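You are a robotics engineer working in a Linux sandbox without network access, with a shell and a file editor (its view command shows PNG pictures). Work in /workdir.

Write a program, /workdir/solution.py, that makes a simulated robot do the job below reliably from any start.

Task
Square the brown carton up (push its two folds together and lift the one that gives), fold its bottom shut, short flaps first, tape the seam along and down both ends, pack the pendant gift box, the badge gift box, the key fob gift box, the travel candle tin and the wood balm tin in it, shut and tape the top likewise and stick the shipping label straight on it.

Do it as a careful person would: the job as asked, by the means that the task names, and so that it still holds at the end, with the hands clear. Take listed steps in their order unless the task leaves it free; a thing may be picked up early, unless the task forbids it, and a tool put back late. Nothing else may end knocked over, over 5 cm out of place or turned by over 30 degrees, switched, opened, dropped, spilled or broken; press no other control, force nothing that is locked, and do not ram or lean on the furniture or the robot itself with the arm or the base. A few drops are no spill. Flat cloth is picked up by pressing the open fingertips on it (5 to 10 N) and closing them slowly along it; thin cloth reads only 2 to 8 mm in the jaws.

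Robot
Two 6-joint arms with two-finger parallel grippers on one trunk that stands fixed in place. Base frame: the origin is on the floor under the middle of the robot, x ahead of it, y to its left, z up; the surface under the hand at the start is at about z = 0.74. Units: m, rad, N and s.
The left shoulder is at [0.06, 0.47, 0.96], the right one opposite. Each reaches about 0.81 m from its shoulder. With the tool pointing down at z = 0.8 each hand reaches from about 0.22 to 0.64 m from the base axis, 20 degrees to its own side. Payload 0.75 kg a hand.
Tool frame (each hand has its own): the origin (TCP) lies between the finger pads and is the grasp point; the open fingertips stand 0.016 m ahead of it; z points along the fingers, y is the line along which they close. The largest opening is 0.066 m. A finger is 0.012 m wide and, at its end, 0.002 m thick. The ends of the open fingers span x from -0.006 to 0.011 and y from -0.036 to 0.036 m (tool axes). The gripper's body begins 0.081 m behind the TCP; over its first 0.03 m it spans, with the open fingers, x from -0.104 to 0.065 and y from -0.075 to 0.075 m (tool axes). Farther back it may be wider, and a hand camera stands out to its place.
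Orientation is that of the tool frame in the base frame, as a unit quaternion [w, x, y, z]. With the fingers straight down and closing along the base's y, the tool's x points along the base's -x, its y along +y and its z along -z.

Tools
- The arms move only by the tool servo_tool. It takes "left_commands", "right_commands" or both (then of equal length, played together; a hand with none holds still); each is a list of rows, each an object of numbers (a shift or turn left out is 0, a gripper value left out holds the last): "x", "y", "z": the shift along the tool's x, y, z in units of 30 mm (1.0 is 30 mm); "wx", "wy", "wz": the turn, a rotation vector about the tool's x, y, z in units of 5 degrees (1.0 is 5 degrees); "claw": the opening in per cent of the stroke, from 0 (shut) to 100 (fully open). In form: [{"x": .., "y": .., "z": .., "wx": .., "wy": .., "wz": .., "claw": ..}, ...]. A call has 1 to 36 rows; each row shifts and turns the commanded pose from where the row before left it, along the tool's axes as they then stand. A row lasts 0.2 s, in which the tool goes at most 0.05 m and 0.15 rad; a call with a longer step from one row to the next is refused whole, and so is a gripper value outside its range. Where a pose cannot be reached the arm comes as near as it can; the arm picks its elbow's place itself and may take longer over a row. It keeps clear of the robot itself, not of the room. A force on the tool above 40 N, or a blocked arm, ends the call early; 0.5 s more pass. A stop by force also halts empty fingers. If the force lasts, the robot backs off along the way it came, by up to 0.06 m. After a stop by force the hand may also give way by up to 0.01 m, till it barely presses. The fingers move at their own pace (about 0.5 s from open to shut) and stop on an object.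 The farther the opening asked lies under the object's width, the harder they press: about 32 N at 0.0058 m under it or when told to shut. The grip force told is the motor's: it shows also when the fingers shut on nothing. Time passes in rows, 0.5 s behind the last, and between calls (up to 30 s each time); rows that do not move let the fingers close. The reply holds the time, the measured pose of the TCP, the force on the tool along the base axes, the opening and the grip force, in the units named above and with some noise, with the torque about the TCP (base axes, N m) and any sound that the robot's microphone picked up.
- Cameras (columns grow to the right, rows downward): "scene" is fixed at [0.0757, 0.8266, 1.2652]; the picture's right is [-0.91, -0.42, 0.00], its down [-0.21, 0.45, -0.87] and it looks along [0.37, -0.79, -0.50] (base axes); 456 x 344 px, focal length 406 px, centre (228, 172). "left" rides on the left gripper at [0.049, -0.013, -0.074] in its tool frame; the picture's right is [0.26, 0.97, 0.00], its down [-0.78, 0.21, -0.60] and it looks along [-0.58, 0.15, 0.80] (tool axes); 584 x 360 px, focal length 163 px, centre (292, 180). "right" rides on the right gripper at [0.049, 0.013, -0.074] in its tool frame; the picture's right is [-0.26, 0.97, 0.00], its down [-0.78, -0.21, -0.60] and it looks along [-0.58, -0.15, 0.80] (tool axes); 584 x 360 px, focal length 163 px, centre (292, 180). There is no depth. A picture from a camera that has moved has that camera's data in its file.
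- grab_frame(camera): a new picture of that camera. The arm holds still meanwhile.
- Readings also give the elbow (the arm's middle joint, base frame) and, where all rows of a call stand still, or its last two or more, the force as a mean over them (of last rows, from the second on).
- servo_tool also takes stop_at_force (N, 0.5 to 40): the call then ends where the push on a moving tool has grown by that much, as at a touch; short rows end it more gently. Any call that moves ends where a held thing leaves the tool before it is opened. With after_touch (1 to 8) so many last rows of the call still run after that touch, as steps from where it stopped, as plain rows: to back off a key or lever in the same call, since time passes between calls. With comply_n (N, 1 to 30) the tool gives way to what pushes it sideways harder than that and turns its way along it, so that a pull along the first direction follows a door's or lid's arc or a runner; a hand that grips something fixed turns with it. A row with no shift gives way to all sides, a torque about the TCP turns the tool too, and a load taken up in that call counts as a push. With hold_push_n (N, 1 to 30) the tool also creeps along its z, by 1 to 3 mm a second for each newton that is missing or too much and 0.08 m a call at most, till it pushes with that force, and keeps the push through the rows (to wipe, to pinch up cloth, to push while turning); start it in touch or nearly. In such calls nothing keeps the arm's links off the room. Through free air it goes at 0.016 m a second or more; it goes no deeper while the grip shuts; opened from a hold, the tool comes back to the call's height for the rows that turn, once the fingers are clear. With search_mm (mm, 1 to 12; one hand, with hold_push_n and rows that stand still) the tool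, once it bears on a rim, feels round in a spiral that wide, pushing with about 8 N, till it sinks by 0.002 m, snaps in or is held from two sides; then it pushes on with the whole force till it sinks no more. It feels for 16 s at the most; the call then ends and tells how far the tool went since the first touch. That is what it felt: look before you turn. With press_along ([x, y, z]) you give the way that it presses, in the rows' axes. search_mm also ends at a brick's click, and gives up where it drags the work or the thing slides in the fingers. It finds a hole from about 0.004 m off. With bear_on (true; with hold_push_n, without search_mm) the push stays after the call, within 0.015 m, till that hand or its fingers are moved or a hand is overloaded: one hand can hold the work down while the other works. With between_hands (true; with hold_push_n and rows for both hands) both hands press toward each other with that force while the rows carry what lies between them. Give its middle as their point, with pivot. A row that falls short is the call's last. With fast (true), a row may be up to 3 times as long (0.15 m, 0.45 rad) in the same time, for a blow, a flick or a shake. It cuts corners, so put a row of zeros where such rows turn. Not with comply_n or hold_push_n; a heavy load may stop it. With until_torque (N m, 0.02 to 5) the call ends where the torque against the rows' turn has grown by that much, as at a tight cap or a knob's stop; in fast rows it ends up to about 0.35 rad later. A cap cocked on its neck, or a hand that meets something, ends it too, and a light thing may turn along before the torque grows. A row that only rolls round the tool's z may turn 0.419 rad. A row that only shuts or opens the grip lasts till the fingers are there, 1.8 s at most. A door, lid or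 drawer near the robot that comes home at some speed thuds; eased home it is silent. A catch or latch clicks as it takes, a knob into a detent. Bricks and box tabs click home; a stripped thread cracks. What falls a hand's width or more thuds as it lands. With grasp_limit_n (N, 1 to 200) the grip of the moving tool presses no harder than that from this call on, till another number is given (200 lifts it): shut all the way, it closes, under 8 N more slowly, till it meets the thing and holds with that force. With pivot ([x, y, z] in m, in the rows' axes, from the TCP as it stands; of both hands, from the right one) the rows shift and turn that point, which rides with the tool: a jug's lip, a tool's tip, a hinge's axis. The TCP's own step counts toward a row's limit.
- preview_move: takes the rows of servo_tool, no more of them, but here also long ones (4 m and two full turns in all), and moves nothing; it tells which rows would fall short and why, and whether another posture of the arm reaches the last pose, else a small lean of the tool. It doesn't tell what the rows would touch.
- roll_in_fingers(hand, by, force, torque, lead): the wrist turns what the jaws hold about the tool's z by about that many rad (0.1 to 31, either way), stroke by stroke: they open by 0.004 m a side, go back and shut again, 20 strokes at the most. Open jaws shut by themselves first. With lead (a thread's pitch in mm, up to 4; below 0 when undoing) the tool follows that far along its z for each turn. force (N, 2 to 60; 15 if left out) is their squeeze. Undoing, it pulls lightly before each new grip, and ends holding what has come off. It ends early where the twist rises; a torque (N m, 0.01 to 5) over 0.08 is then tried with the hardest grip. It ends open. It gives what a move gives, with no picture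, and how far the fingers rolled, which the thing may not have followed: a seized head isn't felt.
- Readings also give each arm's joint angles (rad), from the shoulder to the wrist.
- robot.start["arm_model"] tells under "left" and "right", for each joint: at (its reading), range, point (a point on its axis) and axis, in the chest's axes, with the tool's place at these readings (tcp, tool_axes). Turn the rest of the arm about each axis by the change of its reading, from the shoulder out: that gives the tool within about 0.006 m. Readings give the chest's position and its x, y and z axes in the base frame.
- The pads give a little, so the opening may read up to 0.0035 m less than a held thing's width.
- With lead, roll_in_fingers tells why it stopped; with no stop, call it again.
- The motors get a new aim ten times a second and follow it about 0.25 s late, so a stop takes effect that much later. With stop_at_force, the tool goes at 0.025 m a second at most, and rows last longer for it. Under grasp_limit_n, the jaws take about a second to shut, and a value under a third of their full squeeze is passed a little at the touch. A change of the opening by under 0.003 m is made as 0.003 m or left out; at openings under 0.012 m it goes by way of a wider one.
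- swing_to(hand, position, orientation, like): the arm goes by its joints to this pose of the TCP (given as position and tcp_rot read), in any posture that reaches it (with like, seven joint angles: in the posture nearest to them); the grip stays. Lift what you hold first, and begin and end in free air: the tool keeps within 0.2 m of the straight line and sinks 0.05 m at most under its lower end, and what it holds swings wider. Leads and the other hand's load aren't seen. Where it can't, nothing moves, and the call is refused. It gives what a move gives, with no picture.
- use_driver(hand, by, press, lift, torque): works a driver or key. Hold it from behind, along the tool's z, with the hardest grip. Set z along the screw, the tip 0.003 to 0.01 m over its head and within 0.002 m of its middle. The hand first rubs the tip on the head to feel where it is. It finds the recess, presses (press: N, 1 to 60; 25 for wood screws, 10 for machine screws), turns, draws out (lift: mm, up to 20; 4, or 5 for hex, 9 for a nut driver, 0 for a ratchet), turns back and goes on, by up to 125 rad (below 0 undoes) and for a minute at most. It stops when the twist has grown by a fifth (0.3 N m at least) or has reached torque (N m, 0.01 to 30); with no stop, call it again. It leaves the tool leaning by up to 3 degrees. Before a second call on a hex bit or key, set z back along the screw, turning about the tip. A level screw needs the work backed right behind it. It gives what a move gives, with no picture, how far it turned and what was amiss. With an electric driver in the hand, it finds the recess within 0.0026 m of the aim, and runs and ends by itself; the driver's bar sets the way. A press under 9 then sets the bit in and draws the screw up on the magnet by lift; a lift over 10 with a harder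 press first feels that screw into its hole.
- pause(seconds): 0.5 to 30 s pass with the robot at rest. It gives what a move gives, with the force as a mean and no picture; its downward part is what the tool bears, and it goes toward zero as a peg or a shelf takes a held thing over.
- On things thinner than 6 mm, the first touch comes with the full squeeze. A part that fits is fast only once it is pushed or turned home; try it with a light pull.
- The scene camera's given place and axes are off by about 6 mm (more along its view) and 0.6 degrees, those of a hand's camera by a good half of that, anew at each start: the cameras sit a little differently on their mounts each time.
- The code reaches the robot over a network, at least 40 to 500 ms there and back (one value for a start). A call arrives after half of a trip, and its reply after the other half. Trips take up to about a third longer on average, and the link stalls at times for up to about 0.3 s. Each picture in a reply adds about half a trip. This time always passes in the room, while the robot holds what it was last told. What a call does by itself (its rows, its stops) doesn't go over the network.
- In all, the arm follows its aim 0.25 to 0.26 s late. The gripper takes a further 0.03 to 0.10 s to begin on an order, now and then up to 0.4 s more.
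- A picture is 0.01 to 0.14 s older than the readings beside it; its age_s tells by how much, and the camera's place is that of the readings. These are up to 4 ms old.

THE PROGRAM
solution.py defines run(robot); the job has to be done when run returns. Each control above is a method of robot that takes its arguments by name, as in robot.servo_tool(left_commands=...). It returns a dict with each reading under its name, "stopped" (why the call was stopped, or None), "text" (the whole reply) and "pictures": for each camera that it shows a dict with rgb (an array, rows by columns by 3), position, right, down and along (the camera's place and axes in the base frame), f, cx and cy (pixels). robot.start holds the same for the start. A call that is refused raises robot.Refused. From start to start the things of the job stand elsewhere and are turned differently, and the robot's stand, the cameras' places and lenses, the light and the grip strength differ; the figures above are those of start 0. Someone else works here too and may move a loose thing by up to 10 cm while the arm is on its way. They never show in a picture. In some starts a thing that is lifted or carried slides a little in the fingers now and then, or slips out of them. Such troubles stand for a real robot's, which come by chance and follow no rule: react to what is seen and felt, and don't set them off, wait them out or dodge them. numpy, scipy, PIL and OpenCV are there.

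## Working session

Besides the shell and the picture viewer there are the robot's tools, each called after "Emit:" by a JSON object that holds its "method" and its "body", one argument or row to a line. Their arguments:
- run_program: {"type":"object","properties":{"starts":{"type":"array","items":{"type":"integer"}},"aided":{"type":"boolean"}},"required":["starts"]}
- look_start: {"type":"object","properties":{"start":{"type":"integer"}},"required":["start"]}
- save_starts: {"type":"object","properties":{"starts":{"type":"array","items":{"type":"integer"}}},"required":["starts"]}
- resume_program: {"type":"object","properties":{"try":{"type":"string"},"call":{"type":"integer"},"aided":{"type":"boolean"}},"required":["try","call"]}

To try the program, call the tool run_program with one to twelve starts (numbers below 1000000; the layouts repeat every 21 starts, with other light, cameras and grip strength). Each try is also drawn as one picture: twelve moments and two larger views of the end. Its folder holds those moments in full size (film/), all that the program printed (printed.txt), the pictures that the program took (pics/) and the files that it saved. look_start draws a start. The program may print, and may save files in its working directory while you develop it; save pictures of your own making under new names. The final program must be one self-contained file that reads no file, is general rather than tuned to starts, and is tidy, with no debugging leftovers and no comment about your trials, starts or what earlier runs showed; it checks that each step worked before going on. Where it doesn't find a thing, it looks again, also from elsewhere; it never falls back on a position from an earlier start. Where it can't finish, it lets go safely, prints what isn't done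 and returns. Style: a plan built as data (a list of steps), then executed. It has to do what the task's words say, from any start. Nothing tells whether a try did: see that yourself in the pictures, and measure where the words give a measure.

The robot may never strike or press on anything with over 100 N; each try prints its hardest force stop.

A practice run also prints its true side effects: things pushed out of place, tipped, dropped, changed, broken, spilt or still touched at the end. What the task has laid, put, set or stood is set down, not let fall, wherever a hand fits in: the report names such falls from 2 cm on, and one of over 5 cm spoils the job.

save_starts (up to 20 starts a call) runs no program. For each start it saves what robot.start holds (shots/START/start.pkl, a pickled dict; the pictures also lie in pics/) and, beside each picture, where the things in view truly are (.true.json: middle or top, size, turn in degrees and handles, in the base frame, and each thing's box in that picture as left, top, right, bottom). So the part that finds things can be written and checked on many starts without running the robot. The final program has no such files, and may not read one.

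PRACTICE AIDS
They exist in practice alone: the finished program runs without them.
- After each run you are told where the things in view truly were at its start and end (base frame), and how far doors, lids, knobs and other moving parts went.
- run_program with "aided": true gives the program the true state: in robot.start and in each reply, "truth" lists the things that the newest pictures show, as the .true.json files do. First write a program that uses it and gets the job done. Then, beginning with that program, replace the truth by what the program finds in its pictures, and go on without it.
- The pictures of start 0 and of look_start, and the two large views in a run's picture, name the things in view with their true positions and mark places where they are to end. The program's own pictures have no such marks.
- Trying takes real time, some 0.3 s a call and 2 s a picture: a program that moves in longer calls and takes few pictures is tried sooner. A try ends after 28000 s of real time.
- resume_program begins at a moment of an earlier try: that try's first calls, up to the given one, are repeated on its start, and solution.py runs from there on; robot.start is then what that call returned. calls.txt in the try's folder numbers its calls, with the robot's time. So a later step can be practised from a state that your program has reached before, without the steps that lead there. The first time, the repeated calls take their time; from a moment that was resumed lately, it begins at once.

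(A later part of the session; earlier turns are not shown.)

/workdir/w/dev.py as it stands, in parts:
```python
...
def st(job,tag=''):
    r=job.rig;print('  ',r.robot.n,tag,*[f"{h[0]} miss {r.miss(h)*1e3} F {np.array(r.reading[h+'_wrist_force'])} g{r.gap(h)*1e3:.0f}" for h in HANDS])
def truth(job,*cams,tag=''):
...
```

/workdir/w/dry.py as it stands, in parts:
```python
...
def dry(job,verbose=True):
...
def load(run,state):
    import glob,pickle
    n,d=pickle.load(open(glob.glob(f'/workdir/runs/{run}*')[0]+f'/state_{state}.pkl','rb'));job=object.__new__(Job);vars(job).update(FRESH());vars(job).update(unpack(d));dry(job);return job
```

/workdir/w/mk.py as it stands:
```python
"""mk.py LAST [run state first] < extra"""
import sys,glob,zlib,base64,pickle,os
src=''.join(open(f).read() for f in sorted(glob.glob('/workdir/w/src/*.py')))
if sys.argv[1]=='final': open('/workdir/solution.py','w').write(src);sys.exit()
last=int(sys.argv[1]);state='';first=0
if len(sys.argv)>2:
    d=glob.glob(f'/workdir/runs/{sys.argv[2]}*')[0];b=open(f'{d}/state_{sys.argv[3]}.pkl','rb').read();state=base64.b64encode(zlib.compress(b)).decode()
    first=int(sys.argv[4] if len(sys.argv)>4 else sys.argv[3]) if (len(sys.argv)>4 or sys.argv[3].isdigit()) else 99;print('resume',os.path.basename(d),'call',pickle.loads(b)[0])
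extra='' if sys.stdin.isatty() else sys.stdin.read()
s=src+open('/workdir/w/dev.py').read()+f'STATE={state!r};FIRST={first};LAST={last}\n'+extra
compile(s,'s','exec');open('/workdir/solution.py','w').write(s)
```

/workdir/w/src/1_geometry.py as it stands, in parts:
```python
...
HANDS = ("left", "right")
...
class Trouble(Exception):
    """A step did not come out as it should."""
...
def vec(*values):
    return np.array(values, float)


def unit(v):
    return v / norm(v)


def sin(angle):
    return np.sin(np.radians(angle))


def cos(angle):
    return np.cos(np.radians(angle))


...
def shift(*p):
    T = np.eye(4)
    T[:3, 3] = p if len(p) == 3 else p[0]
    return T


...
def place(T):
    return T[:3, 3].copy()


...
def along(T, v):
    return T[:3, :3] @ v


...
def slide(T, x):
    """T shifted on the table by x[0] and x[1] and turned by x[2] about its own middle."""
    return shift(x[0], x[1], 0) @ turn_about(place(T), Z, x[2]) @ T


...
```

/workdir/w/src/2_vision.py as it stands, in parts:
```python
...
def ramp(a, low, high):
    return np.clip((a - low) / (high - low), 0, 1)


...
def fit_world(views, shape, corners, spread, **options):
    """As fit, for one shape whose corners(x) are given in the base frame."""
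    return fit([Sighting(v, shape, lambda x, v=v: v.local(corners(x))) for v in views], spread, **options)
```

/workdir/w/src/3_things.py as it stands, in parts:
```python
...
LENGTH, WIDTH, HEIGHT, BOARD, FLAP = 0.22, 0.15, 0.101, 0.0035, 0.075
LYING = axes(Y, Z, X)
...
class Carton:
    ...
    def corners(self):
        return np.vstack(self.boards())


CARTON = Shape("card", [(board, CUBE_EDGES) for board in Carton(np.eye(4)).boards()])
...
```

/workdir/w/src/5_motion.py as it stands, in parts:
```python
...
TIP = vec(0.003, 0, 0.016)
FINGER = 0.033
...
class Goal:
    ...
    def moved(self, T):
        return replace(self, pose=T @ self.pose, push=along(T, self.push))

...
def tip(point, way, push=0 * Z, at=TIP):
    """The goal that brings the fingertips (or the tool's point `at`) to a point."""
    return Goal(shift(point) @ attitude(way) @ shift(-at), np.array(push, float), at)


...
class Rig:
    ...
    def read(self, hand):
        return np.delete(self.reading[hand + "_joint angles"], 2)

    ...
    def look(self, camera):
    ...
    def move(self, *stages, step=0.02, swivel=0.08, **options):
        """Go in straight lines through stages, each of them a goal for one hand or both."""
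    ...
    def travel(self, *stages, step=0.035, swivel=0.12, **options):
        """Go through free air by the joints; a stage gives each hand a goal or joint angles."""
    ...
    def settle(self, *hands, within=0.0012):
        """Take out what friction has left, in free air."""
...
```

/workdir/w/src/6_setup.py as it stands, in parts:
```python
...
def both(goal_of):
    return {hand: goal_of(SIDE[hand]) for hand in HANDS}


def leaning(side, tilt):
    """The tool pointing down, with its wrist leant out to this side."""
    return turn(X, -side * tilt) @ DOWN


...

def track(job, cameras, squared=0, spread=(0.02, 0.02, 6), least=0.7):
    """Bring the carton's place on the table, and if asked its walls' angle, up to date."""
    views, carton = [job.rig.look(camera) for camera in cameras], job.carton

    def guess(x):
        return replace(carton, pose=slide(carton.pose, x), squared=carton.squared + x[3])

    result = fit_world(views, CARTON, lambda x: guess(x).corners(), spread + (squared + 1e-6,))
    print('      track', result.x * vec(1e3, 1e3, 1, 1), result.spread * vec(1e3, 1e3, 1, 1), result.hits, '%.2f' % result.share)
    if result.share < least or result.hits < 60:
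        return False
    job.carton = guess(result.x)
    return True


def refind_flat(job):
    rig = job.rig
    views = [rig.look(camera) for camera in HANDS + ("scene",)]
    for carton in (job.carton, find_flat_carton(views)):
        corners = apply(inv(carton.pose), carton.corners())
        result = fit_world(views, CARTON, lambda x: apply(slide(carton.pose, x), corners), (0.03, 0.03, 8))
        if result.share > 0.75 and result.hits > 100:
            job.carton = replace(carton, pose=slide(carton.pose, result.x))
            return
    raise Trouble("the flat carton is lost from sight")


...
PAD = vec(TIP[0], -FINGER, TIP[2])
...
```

```bash
cd /workdir; cat w/bot.py; ls runs | tr '\n' ' '; grep -n "def square_up" -B12 -A32 runs/050_start3/solution.py | cut -c1-200 | head -70; cat runs/050_start3/printed.txt | cut -c1-200 | tail -22
```

```text
HANDS=('left','right')
class Ear:
    def __init__(s,r): s.r=r;s.Refused=r.Refused;s.n=0
    def __getattr__(s,k):
        def f(**a):
            o=getattr(s.r,k)(**a);s.n+=1
            for l in o['text'].splitlines():
                if l.startswith('heard'): print('  ',s.n,k[:4],l)
            return o
        return f
class Bot:
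    def __init__(s,robot):
        s.r=Ear(robot);s.last=robot.start
        s.cmd={h:s.pose(h) for h in HANDS};s.n=0
    def pose(s,h): return A(s.last[h+'_position']),q2R(s.last[h+'_tcp_rot'])
    def q(s,h): return j6(s.last[h+'_joint angles'])
    def F(s,h): return A(s.last[h+'_wrist_force'])
    def gap(s,h): return s.last[h+'_finger_gap']
    def play(s,paths,claw={},quiet=False,**k):
        """paths: hand -> list of (p,R), equal length"""
        rows={};
        for h,P in paths.items():
            p0,R0=s.cmd[h];rr=[];q=s.q(h)
            for i,(p,R) in enumerate(P):
                Q,d=ik(h,p,R);q=min(Q,key=lambda a:np.abs(a-q).sum())
                if d>0.598 or margin(q)<0.0: print('  !!',h,'row',i,'reach %.3f'%d,np.round(q,2))
                d=R0.T@(p-p0)/0.03;w=deg(rv(R0.T@R))/5
                rr.append(dict(zip(('x','y','z','wx','wy','wz'),map(float,(*d,*w)))));p0,R0=p,R
            if h in claw: rr[0]['claw']=float(claw[h])
            rows[h]=rr
        n=len(rr)
        for i in range(0,n,36):
            s.last=s.r.servo_tool(**{h+'_commands':r[i:i+36] for h,r in rows.items()},**k);s.n+=1
            if s.last['stopped']: break
            for l in s.last['text'].splitlines():
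                if 'short' in l or 'reach' in l or 'meet' in l: print('  TEXT',l)
        for h,P in paths.items():
            with open('log.pkl','ab') as f: pickle.dump((s.n,h,P[-1],{k:v for k,v in s.last.items() if k.startswith(h) or k=='stopped'}),f)
            s.cmd[h]=s.pose(h) if s.last['stopped'] else P[-1]
            p,R=P[-1];q,Q=s.pose(h)
            if not quiet: print(s.n,h[0],'goal',np.round(p,3),'err',np.round((q-p)*1000,1),np.round(deg(rv(Q@R.T)),1),'F',s.F(h),'gap',s.gap(h),s.last['stopped'] or '','t',s.last['clock'])
        return s.last
    def go(s,left=None,right=None,step=0.03,ang=0.12,claw={},**k):
        G={h:([g] if isinstance(g,tuple) else g) for h,g in(('left',left),('right',right)) if g is not None}
        paths={h:[] for h in G};cur={h:s.cmd[h] for h in G}
        for j in range(len(next(iter(G.values())))):
            tg={h:(A(G[h][j][0]),cur[h][1] if G[h][j][1] is None else G[h][j][1]) for h in G}
            n=max(1,*[int(np.ceil(max(np.linalg.norm(tg[h][0]-cur[h][0])/step,np.linalg.norm(rv(cur[h][1].T@tg[h][1]))/ang)-1e-6)) for h in G])
            for h in G:
                (p0,R0),(p,R)=cur[h],tg[h];w=rv(R0.T@R)
                paths[h]+=[(p0+(p-p0)*i/n,R0@Rv(w*i/n)) for i in range(1,n+1)];cur[h]=tg[h]
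        return s.play(paths,claw,**k)
    def mv(s,h,p,R=None,claw=None,**k): return s.go(**{h:(p,R)},claw={} if claw is None else {h:claw},**k)
    def grip(s,h,c,**k): return s.play({h:[s.cmd[h]]},{h:c},**k)
    def swing(s,h,p,R,br=None):
        Q,d=ik(h,p,R);q0=s.q(h)
        Q=[q for q in Q if margin(q)>0] or Q
        q=min(Q,key=lambda a:np.abs(a-q0).sum()) if br is None else ik(h,p,R)[0][br]
        s.last=s.r.swing_to(hand=h,position=[float(v) for v in p],orientation=R2q(R),like=[float(v) for v in(q[0],q[1],0,*q[2:])]);s.n+=1
        s.cmd[h]=(A(p),R);q_,Q=s.pose(h)
        print(s.n,h[0],'swing',np.round(p,3),'reach %.3f'%d,'err',np.round((q_-p)*1000,1),np.round(deg(rv(Q@R.T)),1),np.round(q,2),s.last['stopped'] or '','t',s.last['clock'])
    def pic(s,c):
        r=s.r.grab_frame(camera=c);s.n+=1;s.truth=r.get('truth');return r['pictures'][c] if r['pictures'] else None
    def tell(s,*keys):
        for t in s.truth or []:
            if any(k in t['name'] for k in keys): print('     ',t['name'].replace('brown carton','c'),t.get('centre'),*[f'{k} {t[k]}' for k in('yaw','tilt','now') if k in t])
np.set_printoptions(suppress=True,linewidth=200)
TIP=0.016;TABLE=0.74
def tip(p,R,y=0.0,x=0.0): return (A(p)-R@A(x,y,TIP),R)
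def show(b,cams=('scene',),keys=('wall','flap')):
    T={}
    for c in cams:
        b.pic(c);T.update({t['name']:t for t in b.truth or []})
    b.T=T;o=[]
    for n,t in T.items():
        if n=='brown carton': o.insert(0,f"C {t['centre']} yaw {t['yaw']} tilt {t['tilt']}")
        elif 'now' in t: o.append(''.join(w[:2] for w in n.split()[2:4])+' %g'%t['now'])
        elif 'gun' in n and 'gun' in keys: o.append(f"gun {t['centre']} yaw {t['yaw']} tilt {t['tilt']} h {t.get('handles')}")
        elif 'tape' in n and 'gun' not in n: o.append(str(t))
    print('   >>',b.n,'; '.join(o))

def wall(b):
    T=b.T
    for n in('left','right'):
        if f'brown carton {n} wall' in T: return T[f'brown carton {n} wall']['now']
    return 180-T.get('brown carton back wall',{'now':180})['now']
def fix(b,n=2,tol=.0012,**G):
    """bring the read position onto the goal"""
    for i in range(n):
        E={h:g[0]-b.pose(h)[0] for h,g in G.items()}
        if max(np.abs(e).max() for e in E.values())<tol: break
        b.go(**{h:(b.cmd[h][0]+E[h],b.cmd[h][1]) for h in G},quiet=True)
    print('  fix',{h:np.round((b.pose(h)[0]-g[0])*1000,1) for h,g in G.items()})
def by(b,quiet=False,step=.005,**D):
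    k={a:D.pop(a) for a in list(D) if a not in HANDS}
    return b.go(**{h:(b.cmd[h][0]+A(d),b.cmd[h][1]) for h,d in D.items()},step=step,quiet=quiet,**k)
KJ=A(75,250,220,75,150,13)
def lean(h,g,f,q0,at=TIP):
    p,R=g;q=min(ik(h,p,R)[0],key=lambda a:abs(a-q0).sum());J=jac(h,q)
    d=J@((J.T@np.r_[f,np.cross(R[:,2]*at,f)])/KJ)
    return (p+d[:3],Rv(d[3:])@R)
def touch(b,h,d,force=3.0):
    by(b,**{h:d},step=.002,stop_at_force=force,quiet=True)
    p,R=b.pose(h);print('  touch',h,b.last['stopped'],np.round(p,4),b.F(h));return p,R
def flat_pose(b):
    T=b.T
    if 'brown carton' in T: t=T['brown carton'];return A(t['centre'])*A(1,1,0),Rz(t['yaw']+90)
    t=T['brown carton back wall'];a=A(t['axis']);Q=Rz(deg(np.arctan2(-a[1],-a[0])));return A(t['centre'])*A(1,1,0)+Q@A(0,.15,0),Q
def camat(h,pos,z,x):
    R=toolx(z,x);return (A(pos)-R@A(.049,.013 if h=='right' else -.013,-.074),R)
def tipat(b,h): p,R=b.pose(h);return p+R[:,2]*TIP
def plant(b,h,p,R,top=.752,low=.715,step=.006,lag=.011):
    """lower the tip until it no longer follows"""
    z=top;prev=None
    while z>low:
        b.go(**{h:tip(A(p[0],p[1],z),R)},quiet=True,step=.01);t=tipat(b,h)[2]
        if prev is not None and prev-t<step*.4 and t-z>.006: break
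        prev=t;z-=step
    print('  plant',h,'%.4f'%t,'cmd %.3f'%z,b.F(h));return t
def pt(b,h,y=0.,x=0.): p,R=b.pose(h);return p+R@A(x,y,TIP)
ROLLER=A(.230,-.041,0)
def gunR(u,w): u=unit(u);w=unit(w-u*(w@u));return np.column_stack([u,np.cross(w,u),w])
G2T=np.diag([-1.,1,-1])
def guntool(roller,G,ug=.035,wg=-.008):
    """TCP pose for the roller's middle at `roller` with gun axes G"""
    return (A(roller)+G@(A(ug,0,wg)-ROLLER),G@G2T)
def extra(b,*skip):
    known=('gift box',' tin','label feeder','carton')
    for n,t in b.T.items():
        if not any(k in n for k in known): print('      ',{k:v for k,v in t.items() if k not in('box','foot_top_z')})
def gun(b,c='right'):
    b.pic(c);t=[t for t in b.truth if 'gun' in t['name']]
    if t: t=t[0];print('   gun',b.n,t['centre'],'yaw',t['yaw'],'tilt',t['tilt'],'h',t['handles'][0],'tcp',np.round(b.pose('right')[0],3),'gap',b.gap('right'),b.last['right_grip_force'],'F',b.F('right'),b.last['right_ft_torque'],b.last['stopped'] or '');return t
def gunpose(t,hint):
    """gun axes and handle middle from the truth, given rough axes"""
    from scipy.optimize import least_squares
    c,h=A(t['centre']),A(t['handles'][0])
    def res(w):
        G=Rv(w)@hint
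        return np.r_[(G@A(.0938,.0169,0)-(c-h))*1000,deg(np.arccos(np.clip(G[2,2],-1,1)))-t['tilt'],w*2]
    G=Rv(least_squares(res,np.zeros(3)).x)@hint
    return h,G
def lookat(h,cam,target,x):
    """tool pose whose camera stands at cam and has target in its free view"""
    R=toolx(A(target)-A(cam),x);return (A(cam)-R@A(.049,.013 if h=='right' else -.013,-.074),R)
def gunG(d,t):
    u=-Z*np.cos(rad(t))-d*np.sin(rad(t));v=-d*np.cos(rad(t))+Z*np.sin(rad(t));return np.column_stack([u,v,np.cross(u,v)])
class Held:
    """the gun's pose in the right tool frame"""
    def __init__(s,b,hint):
        s.b=b;s.Gt=hint;s.update()
    def update(s,c='right',keep=False):
        b=s.b;b.pic(c);T=[t for t in b.truth if 'gun' in t['name']]
        if not T: print('   no gun seen');return
        p,R=b.pose('right');h,G=gunpose(T[0],R@s.Gt);r=h+G@ROLLER
        Gt=R.T@G;rt=R.T@(r-p)
        print('   G',b.n,'roller',np.round(r,3),'u',np.round(G[:,0],2),'w',np.round(G[:,2],2),'in hand',np.round(rt*1000),'gap',b.gap('right'),'F',b.F('right'),b.last['right_ft_torque'],b.last['stopped'] or '')
        if not keep: s.Gt,s.rt=Gt,rt
        s.r=r;s.G=G;s.now=rt
    def at(s,r,G): R=G@s.Gt.T;return (A(r)-R@s.rt,R)
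def pickgun(b,ug=.045):
    G=Rz(5);H=A(.357,-.308,.769);R=G@G2T;p=H+G@A(ug,0,-.008)
    b.go(right=(p+Z*.1,R),claw={'right':70},quiet=True)
    b.go(right=(p+Z*.03,R),quiet=True);fix(b,right=(p+Z*.03,R))
    by(b,right=[0,0,-.03],quiet=True)
    b.grip('right',0,quiet=True)
    c=b.cmd['right'][0];N=H+G@A(.24,0,-.029);arm=c-N
    b.go(right=[(N+Rv(G[:,1]*rad(x))@arm+Z*.008,R) for x in np.arange(3,40,3)],quiet=True)
    by(b,right=[0,0,.08],step=.015,quiet=True)
    return Held(b,G2T@Ry(30))
RL=lambda t: Rx(-t)@DOWN
RR=lambda t: Rx(t)@DOWN
def opening(b,C=A(.425,.105,0),Q=np.eye(3),top=66):
    L=lambda y,z,t=32: tip(C+Q@A(0,.11+y,z),Q@RL(t))
    R=lambda y,z,t=20: tip(C+Q@A(0,-.26+y,z),Q@RR(t),y=-0.033)
    tl=lambda: pt(b,'left');tr=lambda: pt(b,'right',-.033)
    b.go(left=L(.012,.86),right=R(-.015,.86),claw={'left':0},quiet=True)
    b.go(left=L(.012,.76),right=R(-.015,.76),quiet=True)
    b.go(left=L(.012,.724),right=R(-.015,.728),quiet=True,step=.005)
    zl,zr=tl()[2],tr()[2];print(zl,zr,b.F('left'),b.F('right'))
    b.go(left=L(.012,zl-.005),right=R(-.015,.77),quiet=True)
    b.go(right=R(-.01,zr+.009),quiet=True)
    fix(b,right=R(-.008,zr+.009),n=3,tol=.0005)
    by(b,right=Q@A(0,.024,0),quiet=True)
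    c=dict(b.cmd)
    arc=lambda th: A(0,.15*(1-np.cos(rad(th))),.15*(np.sin(rad(th))-np.sin(rad(2))))
    def to(S,up=.014):
        P=[]
        for th,F in S:
            d=arc(th);u=Q@unit(A(0,.37,0)-d);g=(c['right'][0]+Q@d+Z*(up if th>2 else 0),c['right'][1])
            P.append((lean('left',c['left'],-u*F*.6*A(1,1,0),b.q('left')),lean('right',g,u*F,b.q('right'))))
        b.go(left=[p[0] for p in P],right=[p[1] for p in P],step=.008,quiet=True)
        print(th,F,'R',np.round((tr()-C-Q@(A(0,-.26,zr)+arc(th)))*1000),b.F('right'),'L',np.round((tl()-C-Q@A(0,.11,zl))*1000),b.F('left'),b.last['stopped'])
        show(b,('scene',),())
    to([(2,8),(7,10),(7,22)])
    to([(12,16),(20,8),(30,4)])
    to([(t,2) for t in range(36,top+1,6)])
    to([(t,-1) for t in range(top,top-29,-7)],0)
    return zl,zr
def probe(b,h,*G):
    p0,R0=b.cmd[h];rr=[]
    for p,R in G:
        d=R0.T@(p-p0)/0.03;w=deg(rv(R0.T@R))/5;rr.append(dict(zip(('x','y','z','wx','wy','wz'),map(float,(*d,*w)))));p0,R0=p,R
    r=b.r.preview_move(**{h+'_commands':rr});print('PREVIEW',np.round(p,2),r['text'][:420])
PARTS={'':(0,-.076,0),'back wall':(0,.076,0),'left wall':(.11,0,0),'right wall':(-.11,0,0)}
for e,s in(('bottom',-1),('top',1)):
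    PARTS.update({f'front {e} flap':(0,-.076,s*.051),f'back {e} flap':(0,.076,s*.051),f'left {e} flap':(.11,0,s*.047),f'right {e} flap':(-.11,0,s*.047)})
def cpose(b,cams=('scene',),say=True):
    """middle and axes (length, width, bottom to top) of the squared carton"""
    T={}
    for c in cams:
        b.pic(c);T.update({t['name']:t for t in b.truth or []})
    b.T=T;P=[];Q=[];o=[]
    for n,t in T.items():
        k=n[13:]
        if n.startswith('brown carton') and k in PARTS:
            P.append(PARTS[k]);Q.append(t['pivot'] if 'flap' in k else t['centre'])
            if 'flap' in k and abs(t['now'])>1: o.append(''.join(w[0] for w in k.split()[:2])+' %g'%t['now'])
    P,Q=A(P),A(Q);M=Rot.align_vectors(Q-Q.mean(0),P-P.mean(0))[0].as_matrix();c=Q.mean(0)-M@P.mean(0)
    if say: print('   >>',b.n,'c',np.round(c,3),'l',np.round(M[:,0],2),'h',np.round(M[:,2],2),'wall',wall(b),' '.join(o))
    for n,t in T.items():
        if 'tape' in n and 'gun' not in n: print('      ',t)
    return c,M
def ends(c,M,ov,phi=0,tilt=0,up=0.,cam=None):
    """both hands on the end walls; cam is the way the cameras lie in the carton's axes"""
    G={}
    for h,s in(('left',1),('right',-1)):
        R=toolx(-s*M[:,0],M@cam)@Ry(tilt);G[h]=tip(c+M@A(s*(.112-ov),0,up),R)
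    return G
def path(b,L,**k): return b.go(left=[g['left'] for g in L],right=[g['right'] for g in L],**k)
def st(b): print('  ',b.n,*[f"{h[0]} err {np.round((b.pose(h)[0]-b.cmd[h][0])*1000)} {np.round(deg(rv(b.pose(h)[1]@b.cmd[h][1].T)))} F {b.F(h)}" for h in HANDS],b.last['stopped'] or '')
M0=np.column_stack([Y,Z,X])
def ends(c,M,ov,tilt=0,w=0.,up=0.,cam=-Z):
    G={}
    for h,s in(('left',1),('right',-1)):
        R=toolx(-s*M[:,0],M@cam)@Ry(tilt);G[h]=tip(c+M@A(s*(.112-ov),w,up),R)
    return G
def shorts(c,M,a,r,t,off=.004):
    G={};rim=c[2]+.047
    for h,s in(('left',1),('right',-1)):
        l=M[:,0]*s;p=c*A(1,1,0)+Z*rim+l*(.11-r*np.sin(rad(a))+off*np.cos(rad(a)))+Z*(r*np.cos(rad(a))+off*np.sin(rad(a)))
        G[h]=tip(p,Rv(np.cross(Z,l)*rad(t))@Rz(deg(np.arctan2(-M[0,0],M[1,0])))@DOWN)
    return G
def longs(c,M,a,r,t=42,dy=.02,off=.006):
    G={};rim=c[2]+.051;l=M[:,0];f=np.cross(l,Z)
    for h,s in(('left',1),('right',-1)):
        o=-f*s;p=c*A(1,1,0)+Z*rim+l*s*dy+o*(.076-r*np.sin(rad(a))+off*np.cos(rad(a)))+Z*(r*np.cos(rad(a))+off*.5*np.sin(rad(a)))
        G[h]=tip(p,Rv(np.cross(Z,l*s)*rad(t))@Rz(deg(np.arctan2(-M[0,0],M[1,0])))@DOWN)
    return G

def crease(c,M,d,z,t=8):
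    """tip middle d inside the end wall, z above the rim"""
    G={};rim=c[2]+.047
    for h,s in(('left',1),('right',-1)):
        l=M[:,0]*s;p=c*A(1,1,0)+Z*(rim+z)+l*(.11-d)
        G[h]=tip(p,Rv(np.cross(Z,l)*rad(t))@Rz(deg(np.arctan2(-M[0,0],M[1,0])))@DOWN)
    return G
def jpath(h,q0,g,br=0,n=None):
    q1=ik(h,*g)[0][br];P=[fk(h,q0+(q1-q0)*t) for t in np.linspace(0,1,41)]
    m=max(max(np.linalg.norm(a[0]-c[0])/.04,np.linalg.norm(rv(a[1].T@c[1]))/.13) for a,c in zip(P,P[1:]))
    n=n or int(np.ceil(m*40))+1
    return [fk(h,q0+(q1-q0)*i/n) for i in range(1,n+1)]
def jmove(b,claw={},**G):
    Q={h:min(ik(h,*b.cmd[h])[0],key=lambda a:abs(a-b.q(h)).sum()) for h in G}
    n=max(len(jpath(h,Q[h],g)) for h,g in G.items())
    return b.play({h:jpath(h,Q[h],g,n=n) for h,g in G.items()},claw,quiet=True)
def upside(yaw): return Rz(yaw)@Ry(90)@M0
def aim(z,near=DOWN):
    """the tool along z, turned the least from `near`"""
    z=unit(z);a=np.cross(near[:,2],z);s=np.linalg.norm(a)
    return near if s<1e-9 else Rv(a/s*np.arctan2(s,near[:,2]@z))@near
def tilted(az,t,near=DOWN): return aim(-(Rz(az)@X*np.sin(rad(t))+Z*np.cos(rad(t))),near)
def longs(c,yaw,a,r,off=.006,dl=0):
    G={};rim=c[2]+.051;Q=Rz(yaw)
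    for h,s in(('left',1),('right',-1)):
        o=Q@X*s;p=c*A(1,1,0)+Z*rim+o*(.076-r*np.sin(rad(a))+off*np.cos(rad(a)))+Z*(r*np.cos(rad(a))+off*.5*np.sin(rad(a)))+Q@Y*dl
        G[h]=tip(p,tilted(85,50,Q@DOWN) if s>0 else tilted(yaw+210,42,Q@DOWN))
    return G
GT=np.diag([1.,-1,-1])
def pickgun(b,H=A(.357,-.308,.769),yaw=5,ug=.045):
    G=Rz(yaw);R=G@GT;p=H+G@A(ug,0,-.008)
    jmove(b,right=(p+Z*.12,R),claw={'right':70})
    b.go(right=(p+Z*.03,R),quiet=True);fix(b,right=(p+Z*.03,R))
    by(b,right=[0,0,-.03],quiet=True);fix(b,right=(p,R),n=1)
    b.grip('right',0,quiet=True)
    c=b.cmd['right'][0];N=H+G@A(.23,-.045,-.029);P=[]
    for t in np.linspace(0,1,11)[1:]:
        T=G@Ry(22*t)@Rx(55*t)@G.T;P.append((N+T@(c-N)+Z*.008*t,T@R))
    b.go(right=P,quiet=True)
    T2=G@Ry(40)@Rx(90)@G.T
    b.go(right=(N+T2@(c-N)+Z*.07,T2@R),quiet=True)
    return Held(b,GT)
def jseq(b,h,*Q,**k):
    q0=min(ik(h,*b.cmd[h])[0],key=lambda a:abs(a-b.q(h)).sum());P=[]
    for q1 in Q:
        S=[fk(h,q0+(q1-q0)*t) for t in np.linspace(0,1,41)]
        n=int(np.ceil(40*max(max(np.linalg.norm(a[0]-c[0])/.03,np.linalg.norm(rv(a[1].T@c[1]))/.1) for a,c in zip(S,S[1:]))))
        P+=[fk(h,q0+(q1-q0)*i/n) for i in range(1,n+1)];q0=q1
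    b.play({h:P},quiet=True,**k);print('  jseq',np.round(b.q(h)-q0,2))
def pickgun(b,H=A(.357,-.308,.769),yaw=5,ug=.045):
    G=Rz(yaw);R=G@GT;p=H+G@A(ug,0,-.008)
    jmove(b,right=(p+Z*.12,R),claw={'right':70})
    b.go(right=(p+Z*.03,R),quiet=True);fix(b,right=(p+Z*.03,R))
    by(b,right=[0,0,-.03],quiet=True);fix(b,right=(p,R),n=1)
    b.grip('right',0,quiet=True,grasp_limit_n=200)
    c=b.cmd['right'][0];N=H+G@A(.23,-.045,-.029);P=[]
    for t in np.linspace(0,1,13)[1:]:
        T=G@Ry(42*t)@Rx(18*t*t)@G.T;P.append((N+T@(c-N)+Z*(.004+.012*t),T@R))
    b.go(right=P,quiet=True)
    h=Held(b,GT)
    by(b,right=[-.06,0,.06],step=.015,quiet=True)
    jseq(b,'right',A(0.05,.3,1.5,1.3,1.5,-2.2),A(.25,.05,1.85,.9,.3,-1.1),A(.3,.05,1.85,.5,-.4,-.5))
    h.update();return h
def pickgun(b,H=A(.357,-.308,.769),yaw=5,ug=.045):
    G=Rz(yaw);R=G@GT;p=H+G@A(ug,0,-.008)
    jmove(b,right=(p+Z*.12,R),claw={'right':70})
    b.go(right=(p+Z*.03,R),quiet=True);fix(b,right=(p+Z*.03,R))
    by(b,right=[0,0,-.03],quiet=True);fix(b,right=(p,R),n=1)
    b.grip('right',0,quiet=True,grasp_limit_n=200)
    c=b.cmd['right'][0];N=H+G@A(.23,-.045,-.029);P=[]
    for t in np.linspace(0,1,13)[1:]:
        T=G@Ry(45*t)@Rx(28*t*t)@G.T;P.append((N+T@(c-N)+Z*(.004+.012*t),T@R))
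    b.go(right=P,quiet=True)
    h=Held(b,GT)
    jseq(b,'right',A(0.05,.45,1.3,1.25,1.7,-2.3));h.update()
    jseq(b,'right',A(.25,-.1,1.8,.9,.25,-1.0));h.update()
    b.swing('right',*fk('right',A(.25,-.1,1.9,.7,-.35,-.8)),br=1)
    h.update();return h
def foldlongs(b,c,yaw):
    Q=Rz(yaw)
    def S(a,r,f):
        G=longs(c,yaw,a,r)
        return {h:lean(h,G[h],f*(-s*Q@X*np.cos(rad(a))-Z*np.sin(rad(a))),b.q(h)) for h,s in(('left',1),('right',-1))}
    path(b,[S(*s) for s in((-8,.068,0),(5,.068,5),(15,.068,9),(25,.068,9),(35,.066,7))],quiet=True,step=.01);cpose(b)
    path(b,[S(*s) for s in((50,.062,5),(65,.06,4),(80,.058,4),(90,.056,5))],quiet=True,step=.01);st(b);cpose(b)
    path(b,[S(*s) for s in((90,.056,12),)],quiet=True,step=.01);st(b);cpose(b)
    path(b,[S(*s) for s in((80,.058,0),(60,.062,0),(40,.07,0),(30,.1,0))],quiet=True,step=.015);return cpose(b)
def holdpose(c,yaw,s,z,t=20):
    l=Rz(yaw)@Y;return tip(c+l*s+Z*(.053+z),toolx(-(l*np.sin(rad(t))+Z*np.cos(rad(t))),l))
def cross(b,Q):
    for qa,qb in Q:
        jseq(b,'right',A(qa))
        try: b.swing('right',*fk('right',A(qb)),br=1)
        except b.r.Refused as e: print('refused',qa,qb,e);continue
        print('   q',np.round(b.q('right'),2))
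        if b.q('right')[4]<0: return True
    return False
class Seam:
    def __init__(s,b,h,c,M):
        s.b,s.h=b,h;s.set(c,M)
    def set(s,c,M):
        s.d=unit(M[:,0]*A(1,1,0));s.o=c+Z*.053;s.n=np.cross(Z,s.d)
    def pose(s,a,z,t,y=0): return s.h.at(s.o+s.d*a+Z*z+s.n*y,gunG(s.d,t))
    def where(s,keep=False,say=True):
        import io,contextlib
        with contextlib.redirect_stdout(io.StringIO()): s.h.update(keep=keep)
        e=s.h.r-s.o;G=s.h.G
        s.tau=deg(np.arctan2(-G[:,0]@s.d,-G[2,0]))
        if say: print('   roller',s.b.n,'s %.1f y %.1f z %.1f'%(e@s.d*1e3,e@s.n*1e3,e[2]*1e3),'tau %.0f lean %.0f yaw %.0f'%(deg(np.arctan2(-G[:,0]@s.d,-G[2,0])),deg(np.arcsin(G[2,2])),deg(np.arcsin(G[:,2]@s.d))),'hand',np.round(s.h.now*1e3),'F',np.round(A([s.d,s.n,Z])@s.b.F('right'),1),s.b.last['stopped'] or '',[t for t in s.b.truth if 'tape' in t['name'] and 'gun' not in t['name']] or '')
        return A(e@s.d,e@s.n,e[2])
    def go(s,*K,**k): s.b.go(right=[s.pose(*a) for a in K],quiet=True,**{'step':.01,'ang':.05,**k})
    def servo(s,a,z,t,n=3):
        """bring the true roller there, in free air"""
        s.go((a,z,t),step=.02,ang=.1);s.where(say=False);s.off=np.zeros(3)
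        for i in range(n):
            s.go((a+s.off[0],z+s.off[2],t,s.off[1]));e=s.where(True,False)-A(a,0,z)
            if abs(e).max()<.004: break
            if i<n-1: s.off-=e*.8
        s.where(True)
    def on(s,a,z,t): s.go((a+s.off[0],z+s.off[2],t,s.off[1]));return s.where(True)
def sidehold(c,yaw,s,lat,z,az=70,t=42):
    Q=Rz(yaw);zt=-(Rz(az)@X*np.sin(rad(t))+Z*np.cos(rad(t)))
    return tip(c+Q@A(lat,s,.053+z),toolx(zt,-Q@X))
def brief(S,a,z,t):
    n=S.b.r.n;S.go((a+S.off[0],z+S.off[2],t,S.off[1]));e=S.where(True,False);print('[%.0f %.0f %.0f t%.0f F%.0f]'%(*e*1e3,S.tau,S.d@S.b.F('right')),end=' ')
003_start4 004_start4 005_start4 006_start14 007_start14 008_start16 009_start16 010_start16 011_start16 012_start16 013_start16 014_start16 015_start16 016_start16 017_start16 018_start16 019_start14 020_start14 021_start14 022_start14 023_start14 024_start14 025_start14 026_start14 027_start14 028_start14 029_start14 030_start14 031_start14 032_start14 033_start14 034_start14 035_start14 036_start14 037_start14 038_start14 039_start14 040_start14 041_start14 042_start14 043_start14 044_start14 045_start14 046_start14 047_start14 048_start14 048_start16 048_start5 048_start7 049_start14 049_start2 049_start3 050_start14 050_start3 051_start14 052_start14 770-            return
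771-        rig.move(fingers(pose, 0.03))
772-        rig.move(fingers(pose, 0.009), fingers(pose, 0.009, 5), step=0.008)
773-        rig.move(*[fingers(blend(pose, wanted, t), 0.009, 5) for t in np.linspace(0.2, 1, 5)], step=0.01, swivel=0.04)
774-        rig.move(fingers(wanted, 0.009), fingers(wanted, 0.05), step=0.015)
775-        job.carton = replace(job.carton, pose=wanted)
776-    raise Trouble("the flat carton does not follow the fingers")
777-
778-
779-PAD = vec(TIP[0], -FINGER, TIP[2])
780-
781-
782:def square_up(job):
783-    """The left fingertips stop the left fold; a right finger pushes the right fold and lifts it."""
784-    rig = job.rig
785-    fold = job.carton.pose @ shift(LENGTH / 2, -WIDTH / 2 - 0.003, 0) @ inv(LYING)
786-
787-    def hands(angle, force=0, tilts=(32, 20), drift=0, climb=0, play=0, height=0, press=8):
788-        wall = vec(0, -cos(angle), sin(angle))
789-        left = climb * wall + vec(0, 0.001 + play - drift, height)
790-        right = WIDTH * wall + vec(0, -LENGTH - play - drift, height - 0.001 + 0.008 * ramp(angle, 30, 60))
791-        inward = unit(left - right)
792-        return {"left": tip(left, leaning(1, tilts[0]), -force * inward - Z * press).moved(fold),
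793-                "right": tip(right, leaning(-1, tilts[1]), force * inward, PAD).moved(fold)}
794-
795-    rig.travel(hands(2, play=0.012, height=0.1), claw={"left": 0, "right": 100})
796-    rig.move(hands(2, play=0.012, height=0.012, press=0))
797-    rig.settle(*HANDS)
798-    rig.move(hands(2, play=0.008, press=0), hands(2, press=4), hands(2, 6), step=0.004)
799-    st(job); truth(job, 'scene')
800-    for part in ([(4, 10), (7, 18)], [(12, 14), (20, 8), (30, 4)], [(40, 3), (50, 2), (60, 2)]):
801-        rig.move(*[hands(*a) for a in part], step=0.006)
802-        st(job, part[-1]); truth(job, 'scene')
803-    for part in ([(64, 2, (32, 22), 0.05), (68, 2, (36, 25), 0.1)], [(76, 2, (44, 30), 0.1), (86, 2, (46, 35), 0.1)]):
804-        rig.move(*[hands(*a, press=0, height=0.004) for a in part], step=0.008, swivel=0.05)
805-        st(job, part[-1]); truth(job, 'scene')
806-    for part in ([(88, 2, (55, 40), 0.1, 0.025), (92, 2, (70, 45), 0.1, 0.055)], [(100, 2, (75, 50), 0.1, 0.06), (110, 2, (80, 55), 0.1, 0.065)],
807-                 [(120, 3, (85, 60), 0.1, 0.07), (130, 4, (88, 60), 0.1, 0.07)], [(135, 6, (88, 60), 0.1, 0.07)], [(115, 1, (85, 60), 0.1, 0.07), (100, 0, (80, 60), 0.1, 0.07)]):
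808-        rig.move(*[hands(*a, press=0) for a in part], step=0.008, swivel=0.05)
809-        st(job, part[-1]); truth(job, 'scene')
810-    rig.move(hands(88, 0, (80, 60), 0.1, 0.07, 0.005, press=0), hands(84, 0, (75, 60), 0.1, 0.08, 0.03, press=0), step=0.008)
811-    rig.move(hands(84, 0, (55, 45), 0.1, 0.08, 0.06, 0.1, press=0))
812-    job.carton = Carton(shift(along(fold, -0.1 * Y)) @ job.carton.pose, 88)
813-    track(job, HANDS + ("scene",), 8, (0.03, 0.03, 8))
814-
   >> 50   wall 5.199999999999989
   51 (30, 4) l miss [-0.9  1.7 -1.7] F [ 4.   4.3 13.5] g0 r miss [ 5.6 -6.7 -0.3] F [-0.1 -4.9 -3. ] g66
   >> 52   wall 10.099999999999994
   53 (60, 2) l miss [-0.5  1.8 -1.6] F [ 1.   1.1 10.6] g0 r miss [ 2.4 -3.4  1.2] F [-5.8 -8.7  0. ] g66
   >> 54   wall 54.900000000000006
   55 (68, 2, (36, 25), 0.1) l miss [0.7 1.3 0.9] F [-4.6  5.8  1.5] g0 r miss [-0.1 -0.6 -0.9] F [ 7.2  2.6 -0.2] g66
   >> 56   wall 65.9
   57 (86, 2, (46, 35), 0.1) l miss [-2.   0.9 -0.2] F [1.2 1.8 1.6] g0 r miss [ 0.8 -0.5  0.5] F [-4.6 -6.9  1.1] g66
   >> 58  c [425.9   1.7 824.5] yaw 1.0 est-true [ -0.4 104.   -6.5] [-2.  -1.3 -0.7] wall 84.4
   59 (92, 2, (70, 45), 0.1, 0.055) l miss [-3.1 -0.7  0.2] F [-1.3  2.4  1.7] g0 r miss [-2.2  0.8 -1. ] F [ 1.2 -1.8  3.2] g66
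   >> 60   wall 102.6
   61 (110, 2, (80, 55), 0.1, 0.065) l miss [-5.4 -2.7  0.1] F [-0.9  0.1  1.6] g0 r miss [0.  2.7 5. ] F [-4.1 -4.6  4. ] g66
   >> 62   wall 115.6
   63 (130, 4, (88, 60), 0.1, 0.07) l miss [-11.4 -17.5  18.1] F [-10.3   2.7  26.1] g0 r miss [ 0.7  3.1 12.9] F [ -7.  -12.6  13. ] g65
   >> 64   wall 135.0
   65 (135, 6, (88, 60), 0.1, 0.07) l miss [-12.3 -21.4  23.6] F [-9.5  2.6 29.6] g0 r miss [14.8 -3.9 24.7] F [ -6.3 -20.4  19.8] g65
   >> 66   wall 135.0 ft 4
   67 (100, 0, (80, 60), 0.1, 0.07) l miss [-1.8  2.7 -2.8] F [ 3.8  0.3 -6.5] g0 r miss [-1.3  0.4 -0.8] F [ 5.6  3.7 -3. ] g66
   >> 68  c [433.6  22.4 819.8] yaw 3.8 est-true [-8.1 83.3 -1.8] [ 3.4  0.7 -3.5] wall 99.5
      track [ 9.6  1.6  2.5 -2.3] [0.4 0.5 0.3 0.4] 480 0.99
[2] square the carton up: done, call 73, t 129.6
   >> 73  c [434.6   4.2 818.6] yaw 3.5 est-true [ 1.   3.1 -0.6] [-0.9  0.  -0.7] wall 86.9
```

```bash
cd /workdir; python3 - <<'E'
import re
s=open('w/src/6_setup.py').read()
a=s.index('def track(');b=s.index('def refind_flat')
s=s[:a]+'''def watch(job, y=None):
    """Bring both hands to where their cameras see the carton from above and from both sides."""
    y = place(job.carton.pose)[1] if y is None else y
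    job.rig.travel(both(lambda s: tip(vec(0.35, 0.6 * y + s * 0.21, 1.03), leaning(s, 20))))


def match_carton(views, carton, spread, squared=0):
    def guess(x):
        return replace(carton, pose=slide(carton.pose, x), squared=carton.squared + x[3])

    result = fit_world(views, CARTON, lambda x: guess(x).corners(), spread + (squared + 1e-6,))
    print('      match', result.x * vec(1e3, 1e3, 1, 1), result.spread * vec(1e3, 1e3, 1, 1), result.hits, '%.2f' % result.share)
    return result.share * (result.hits > 60), guess(result.x)


def track(job, cameras=HANDS + ("scene",), guesses=None, squared=0):
    """Bring the carton's place on the table, and if asked its walls' angle, up to date."""
    views, guesses = [job.rig.look(camera) for camera in cameras], guesses or [job.carton]
    best = (0, None)
    for x, y in ((0, 0), (0, 0.05), (0, -0.05), (0.05, 0), (-0.05, 0), (0, 0.1), (0, -0.1), (0.1, 0), (-0.1, 0)):
        for guess in guesses:
            found = match_carton(views, replace(guess, pose=shift(x, y, 0) @ guess.pose), (0.03, 0.03, 8), squared)
            best = max(best, found, key=lambda pair: pair[0])
            if best[0] > 0.9:
                break
        if best[0] > 0.75:
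            job.carton = best[1]
            return
    raise Trouble("the carton does not look as it should")


'''+s[b:]
a=s.index('PAD = vec')
s=s[:a]+'''PAD = vec(TIP[0], -FINGER, TIP[2])
# The walls' angle, the squeeze, the left and the right tool's tilt, how far the carton has been
# taken to the right, how far both hands are raised, and how hard the left one presses down.
OPENING = [(2, 6, 32, 20, 0, 0, 8), (4, 10, 32, 20, 0, 0, 8), (7, 18, 32, 20, 0, 0, 8), (12, 14, 32, 20, 0, 0, 8),
           (20, 10, 32, 20, 0, 0, 8), (30, 6, 32, 20, 0, 0, 8), (40, 4, 32, 20, 0, 0, 6), (50, 3, 32, 20, 0, 0, 3),
           (56, 3, 32, 20, 0, 0, 0), (60, 3, 32, 20, 0, 0.007, 0), (64, 3, 32, 22, 0.05, 0.007, 0),
           (68, 3, 36, 25, 0.11, 0.007, 0), (80, 3, 44, 32, 0.11, 0.007, 0), (92, 3, 48, 38, 0.11, 0.007, 0),
           (100, 3, 50, 42, 0.11, 0.007, 0)]


def lower_fold(carton):
    """Level axes at the middle of the right fold that lies on the table."""
    return carton.pose @ shift(-LENGTH / 2, -WIDTH / 2 - 0.003, 0) @ inv(LYING)


def open_out(job):
    """The left fingertips stop the left fold; a right finger pushes the right fold and lifts it."""
    rig, fold = job.rig, lower_fold(job.carton)

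    def hands(angle, squeeze, left_tilt, right_tilt, drift, lift, press, play=0):
        left = vec(0, LENGTH + 0.001 + play - drift, lift)
        right = vec(0, -WIDTH * cos(angle) - play - drift, WIDTH * sin(angle) - 0.001 + lift + 0.005 * ramp(angle, 30, 60))
        inward = unit(left - right)
        return {"left": tip(left, leaning(1, left_tilt), -squeeze * inward - Z * press).moved(fold),
                "right": tip(right, leaning(-1, right_tilt), squeeze * inward, PAD).moved(fold)}

    rig.travel(hands(2, 0, 32, 20, 0, 0.1, 0, 0.012), claw={"left": 0, "right": 100})
    rig.move(hands(2, 0, 32, 20, 0, 0.012, 0, 0.012))
    rig.settle(*HANDS)
    rig.move(hands(2, 0, 32, 20, 0, 0, 0, 0.006), hands(2, 0, 32, 20, 0, 0, 4), step=0.004)
    rig.move(*[hands(*stage) for stage in OPENING], step=0.007, swivel=0.05)
    st(job); truth(job, 'scene')
    rig.move(hands(85, 1, 46, 34, 0.11, 0.007, 0), hands(70, 0, 40, 25, 0.11, 0.005, 0), hands(55, 0, 36, 20, 0.11, 0.005, 0),
             hands(45, 0, 36, 20, 0.11, 0.005, 0, 0.01), step=0.008)
    rig.move(hands(45, 0, 36, 20, 0.11, 0.13, 0, 0.03))
    return shift(along(fold, -0.11 * Y)) @ job.carton.pose


def overfold(job):
    """Push the walls well past square, since they spring back, and let them return gently."""
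    rig, fold, start = job.rig, lower_fold(job.carton), job.carton.squared

    def hands(angle, play=0, lift=0):
        wall, out = vec(0, -cos(angle), sin(angle)), vec(0, sin(angle), cos(angle)) * (0.003 + play)
        return {"left": tip(LENGTH * Y + 0.068 * wall + out + Z * lift, leaning(1, 42 + 24 * ramp(angle, 60, 125))).moved(fold),
                "right": tip(0.135 * wall - out + Z * lift, leaning(-1, 60)).moved(fold)}

    rig.travel(hands(start, 0.035, 0.1), claw=0)
    rig.move(hands(start, 0.035), hands(start, 0.008))
    rig.settle(*HANDS)
    for part in np.array_split(np.linspace(start, 137, 12), 4):
        rig.move(*[hands(a, -0.002) for a in part], step=0.008); st(job, part[-1]); truth(job, 'scene')
    for part in np.array_split(np.linspace(130, 90, 9), 3):
        rig.move(*[hands(a, -0.001) for a in part], step=0.008); st(job, part[-1]); truth(job, 'scene')
    rig.move(hands(86), hands(82, 0.002), hands(80, 0.008), step=0.004); truth(job, 'scene')
    rig.move(hands(80, 0.03), hands(80, 0.04, 0.12))
    return job.carton.pose


def square_up(job):
    for _ in range(5):
        pose = open_out(job) if job.carton.squared < 25 else overfold(job)
        watch(job, place(pose)[1])
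        guesses = [Carton(pose, angle) for angle in ((55, 35, 70) if job.carton.squared < 25 else (86, 70, 50))]
        track(job, guesses=guesses + [replace(job.carton, pose=job.carton.pose)], squared=8)
        truth(job)
        if job.carton.squared > 80:
            return
    raise Trouble("the carton does not stay square")
'''
open('w/src/6_setup.py','w').write(s)
E
python3 w/mk.py 2 050_start14 2 </dev/null; cat > /tmp/d.py <<'E'
exec(open('/workdir/w/dry.py').read())
job=load('050_start14',2);p=open_out(job);watch(job,0);job.carton=Carton(p,55);overfold(job);watch(job,0)
E
python3 /tmp/d.py
```

```text
resume 050_start14 call 33
  line [825] left 57 rows to [427.1 120.2 757.3] q [0.49, 0.76, 1.8, 1.5, 0.74, -0.77] low 0.743
  line [827] left 20 rows to [427.1 127.3 757.9] q [0.55, 0.7, 1.75, 1.06, 0.61, -0.32] low 0.745
  line [846] left 9 rows to [426.9 172.  792.2] q [0.31, 0.74, 1.93, 1.64, 1.06, -1.05] low 0.750
  line [848] left 7 rows to [426.9 157.1 804.9] q [0.35, 0.7, 1.92, 1.63, 1.01, -0.98] low 0.751
  line [848] left 6 rows to [427.  140.1 813.5] q [0.41, 0.64, 1.89, 1.55, 0.9, -0.84] low 0.769
```

```bash
cd /workdir; python3 - <<'E'
s=open('w/src/6_setup.py').read()
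s=s.replace("(80, 3, 44, 32, 0.11, 0.007, 0), (92, 3, 48, 38, 0.11, 0.007, 0),\n           (100, 3, 50, 42, 0.11, 0.007, 0)]","(80, 3, 42, 32, 0.11, 0.007, 0), (96, 3, 45, 40, 0.11, 0.008, 0)]").replace("hands(85, 1, 46,","hands(85, 1, 43,")
s=s.replace("0.068 * wall","0.072 * wall").replace("42 + 24 *","42 + 22 *")
open('w/src/6_setup.py','w').write(s)
E
python3 w/mk.py 2 050_start14 2 </dev/null; python3 /tmp/d.py
```

```text
resume 050_start14 call 33
  line [824] left 55 rows to [427.1 119.2 759.3] q [0.52, 0.73, 1.78, 1.36, 0.68, -0.62] low 0.754
  line [826] left 19 rows to [427.1 127.3 757.9] q [0.55, 0.7, 1.75, 1.06, 0.61, -0.32] low 0.755
  line [845] left 9 rows to [426.9 174.6 795.4] q [0.31, 0.71, 1.93, 1.61, 1.03, -1.02] low 0.756
  line [847] left 7 rows to [426.9 158.8 808.8] q [0.35, 0.67, 1.92, 1.59, 0.98, -0.94] low 0.758
```

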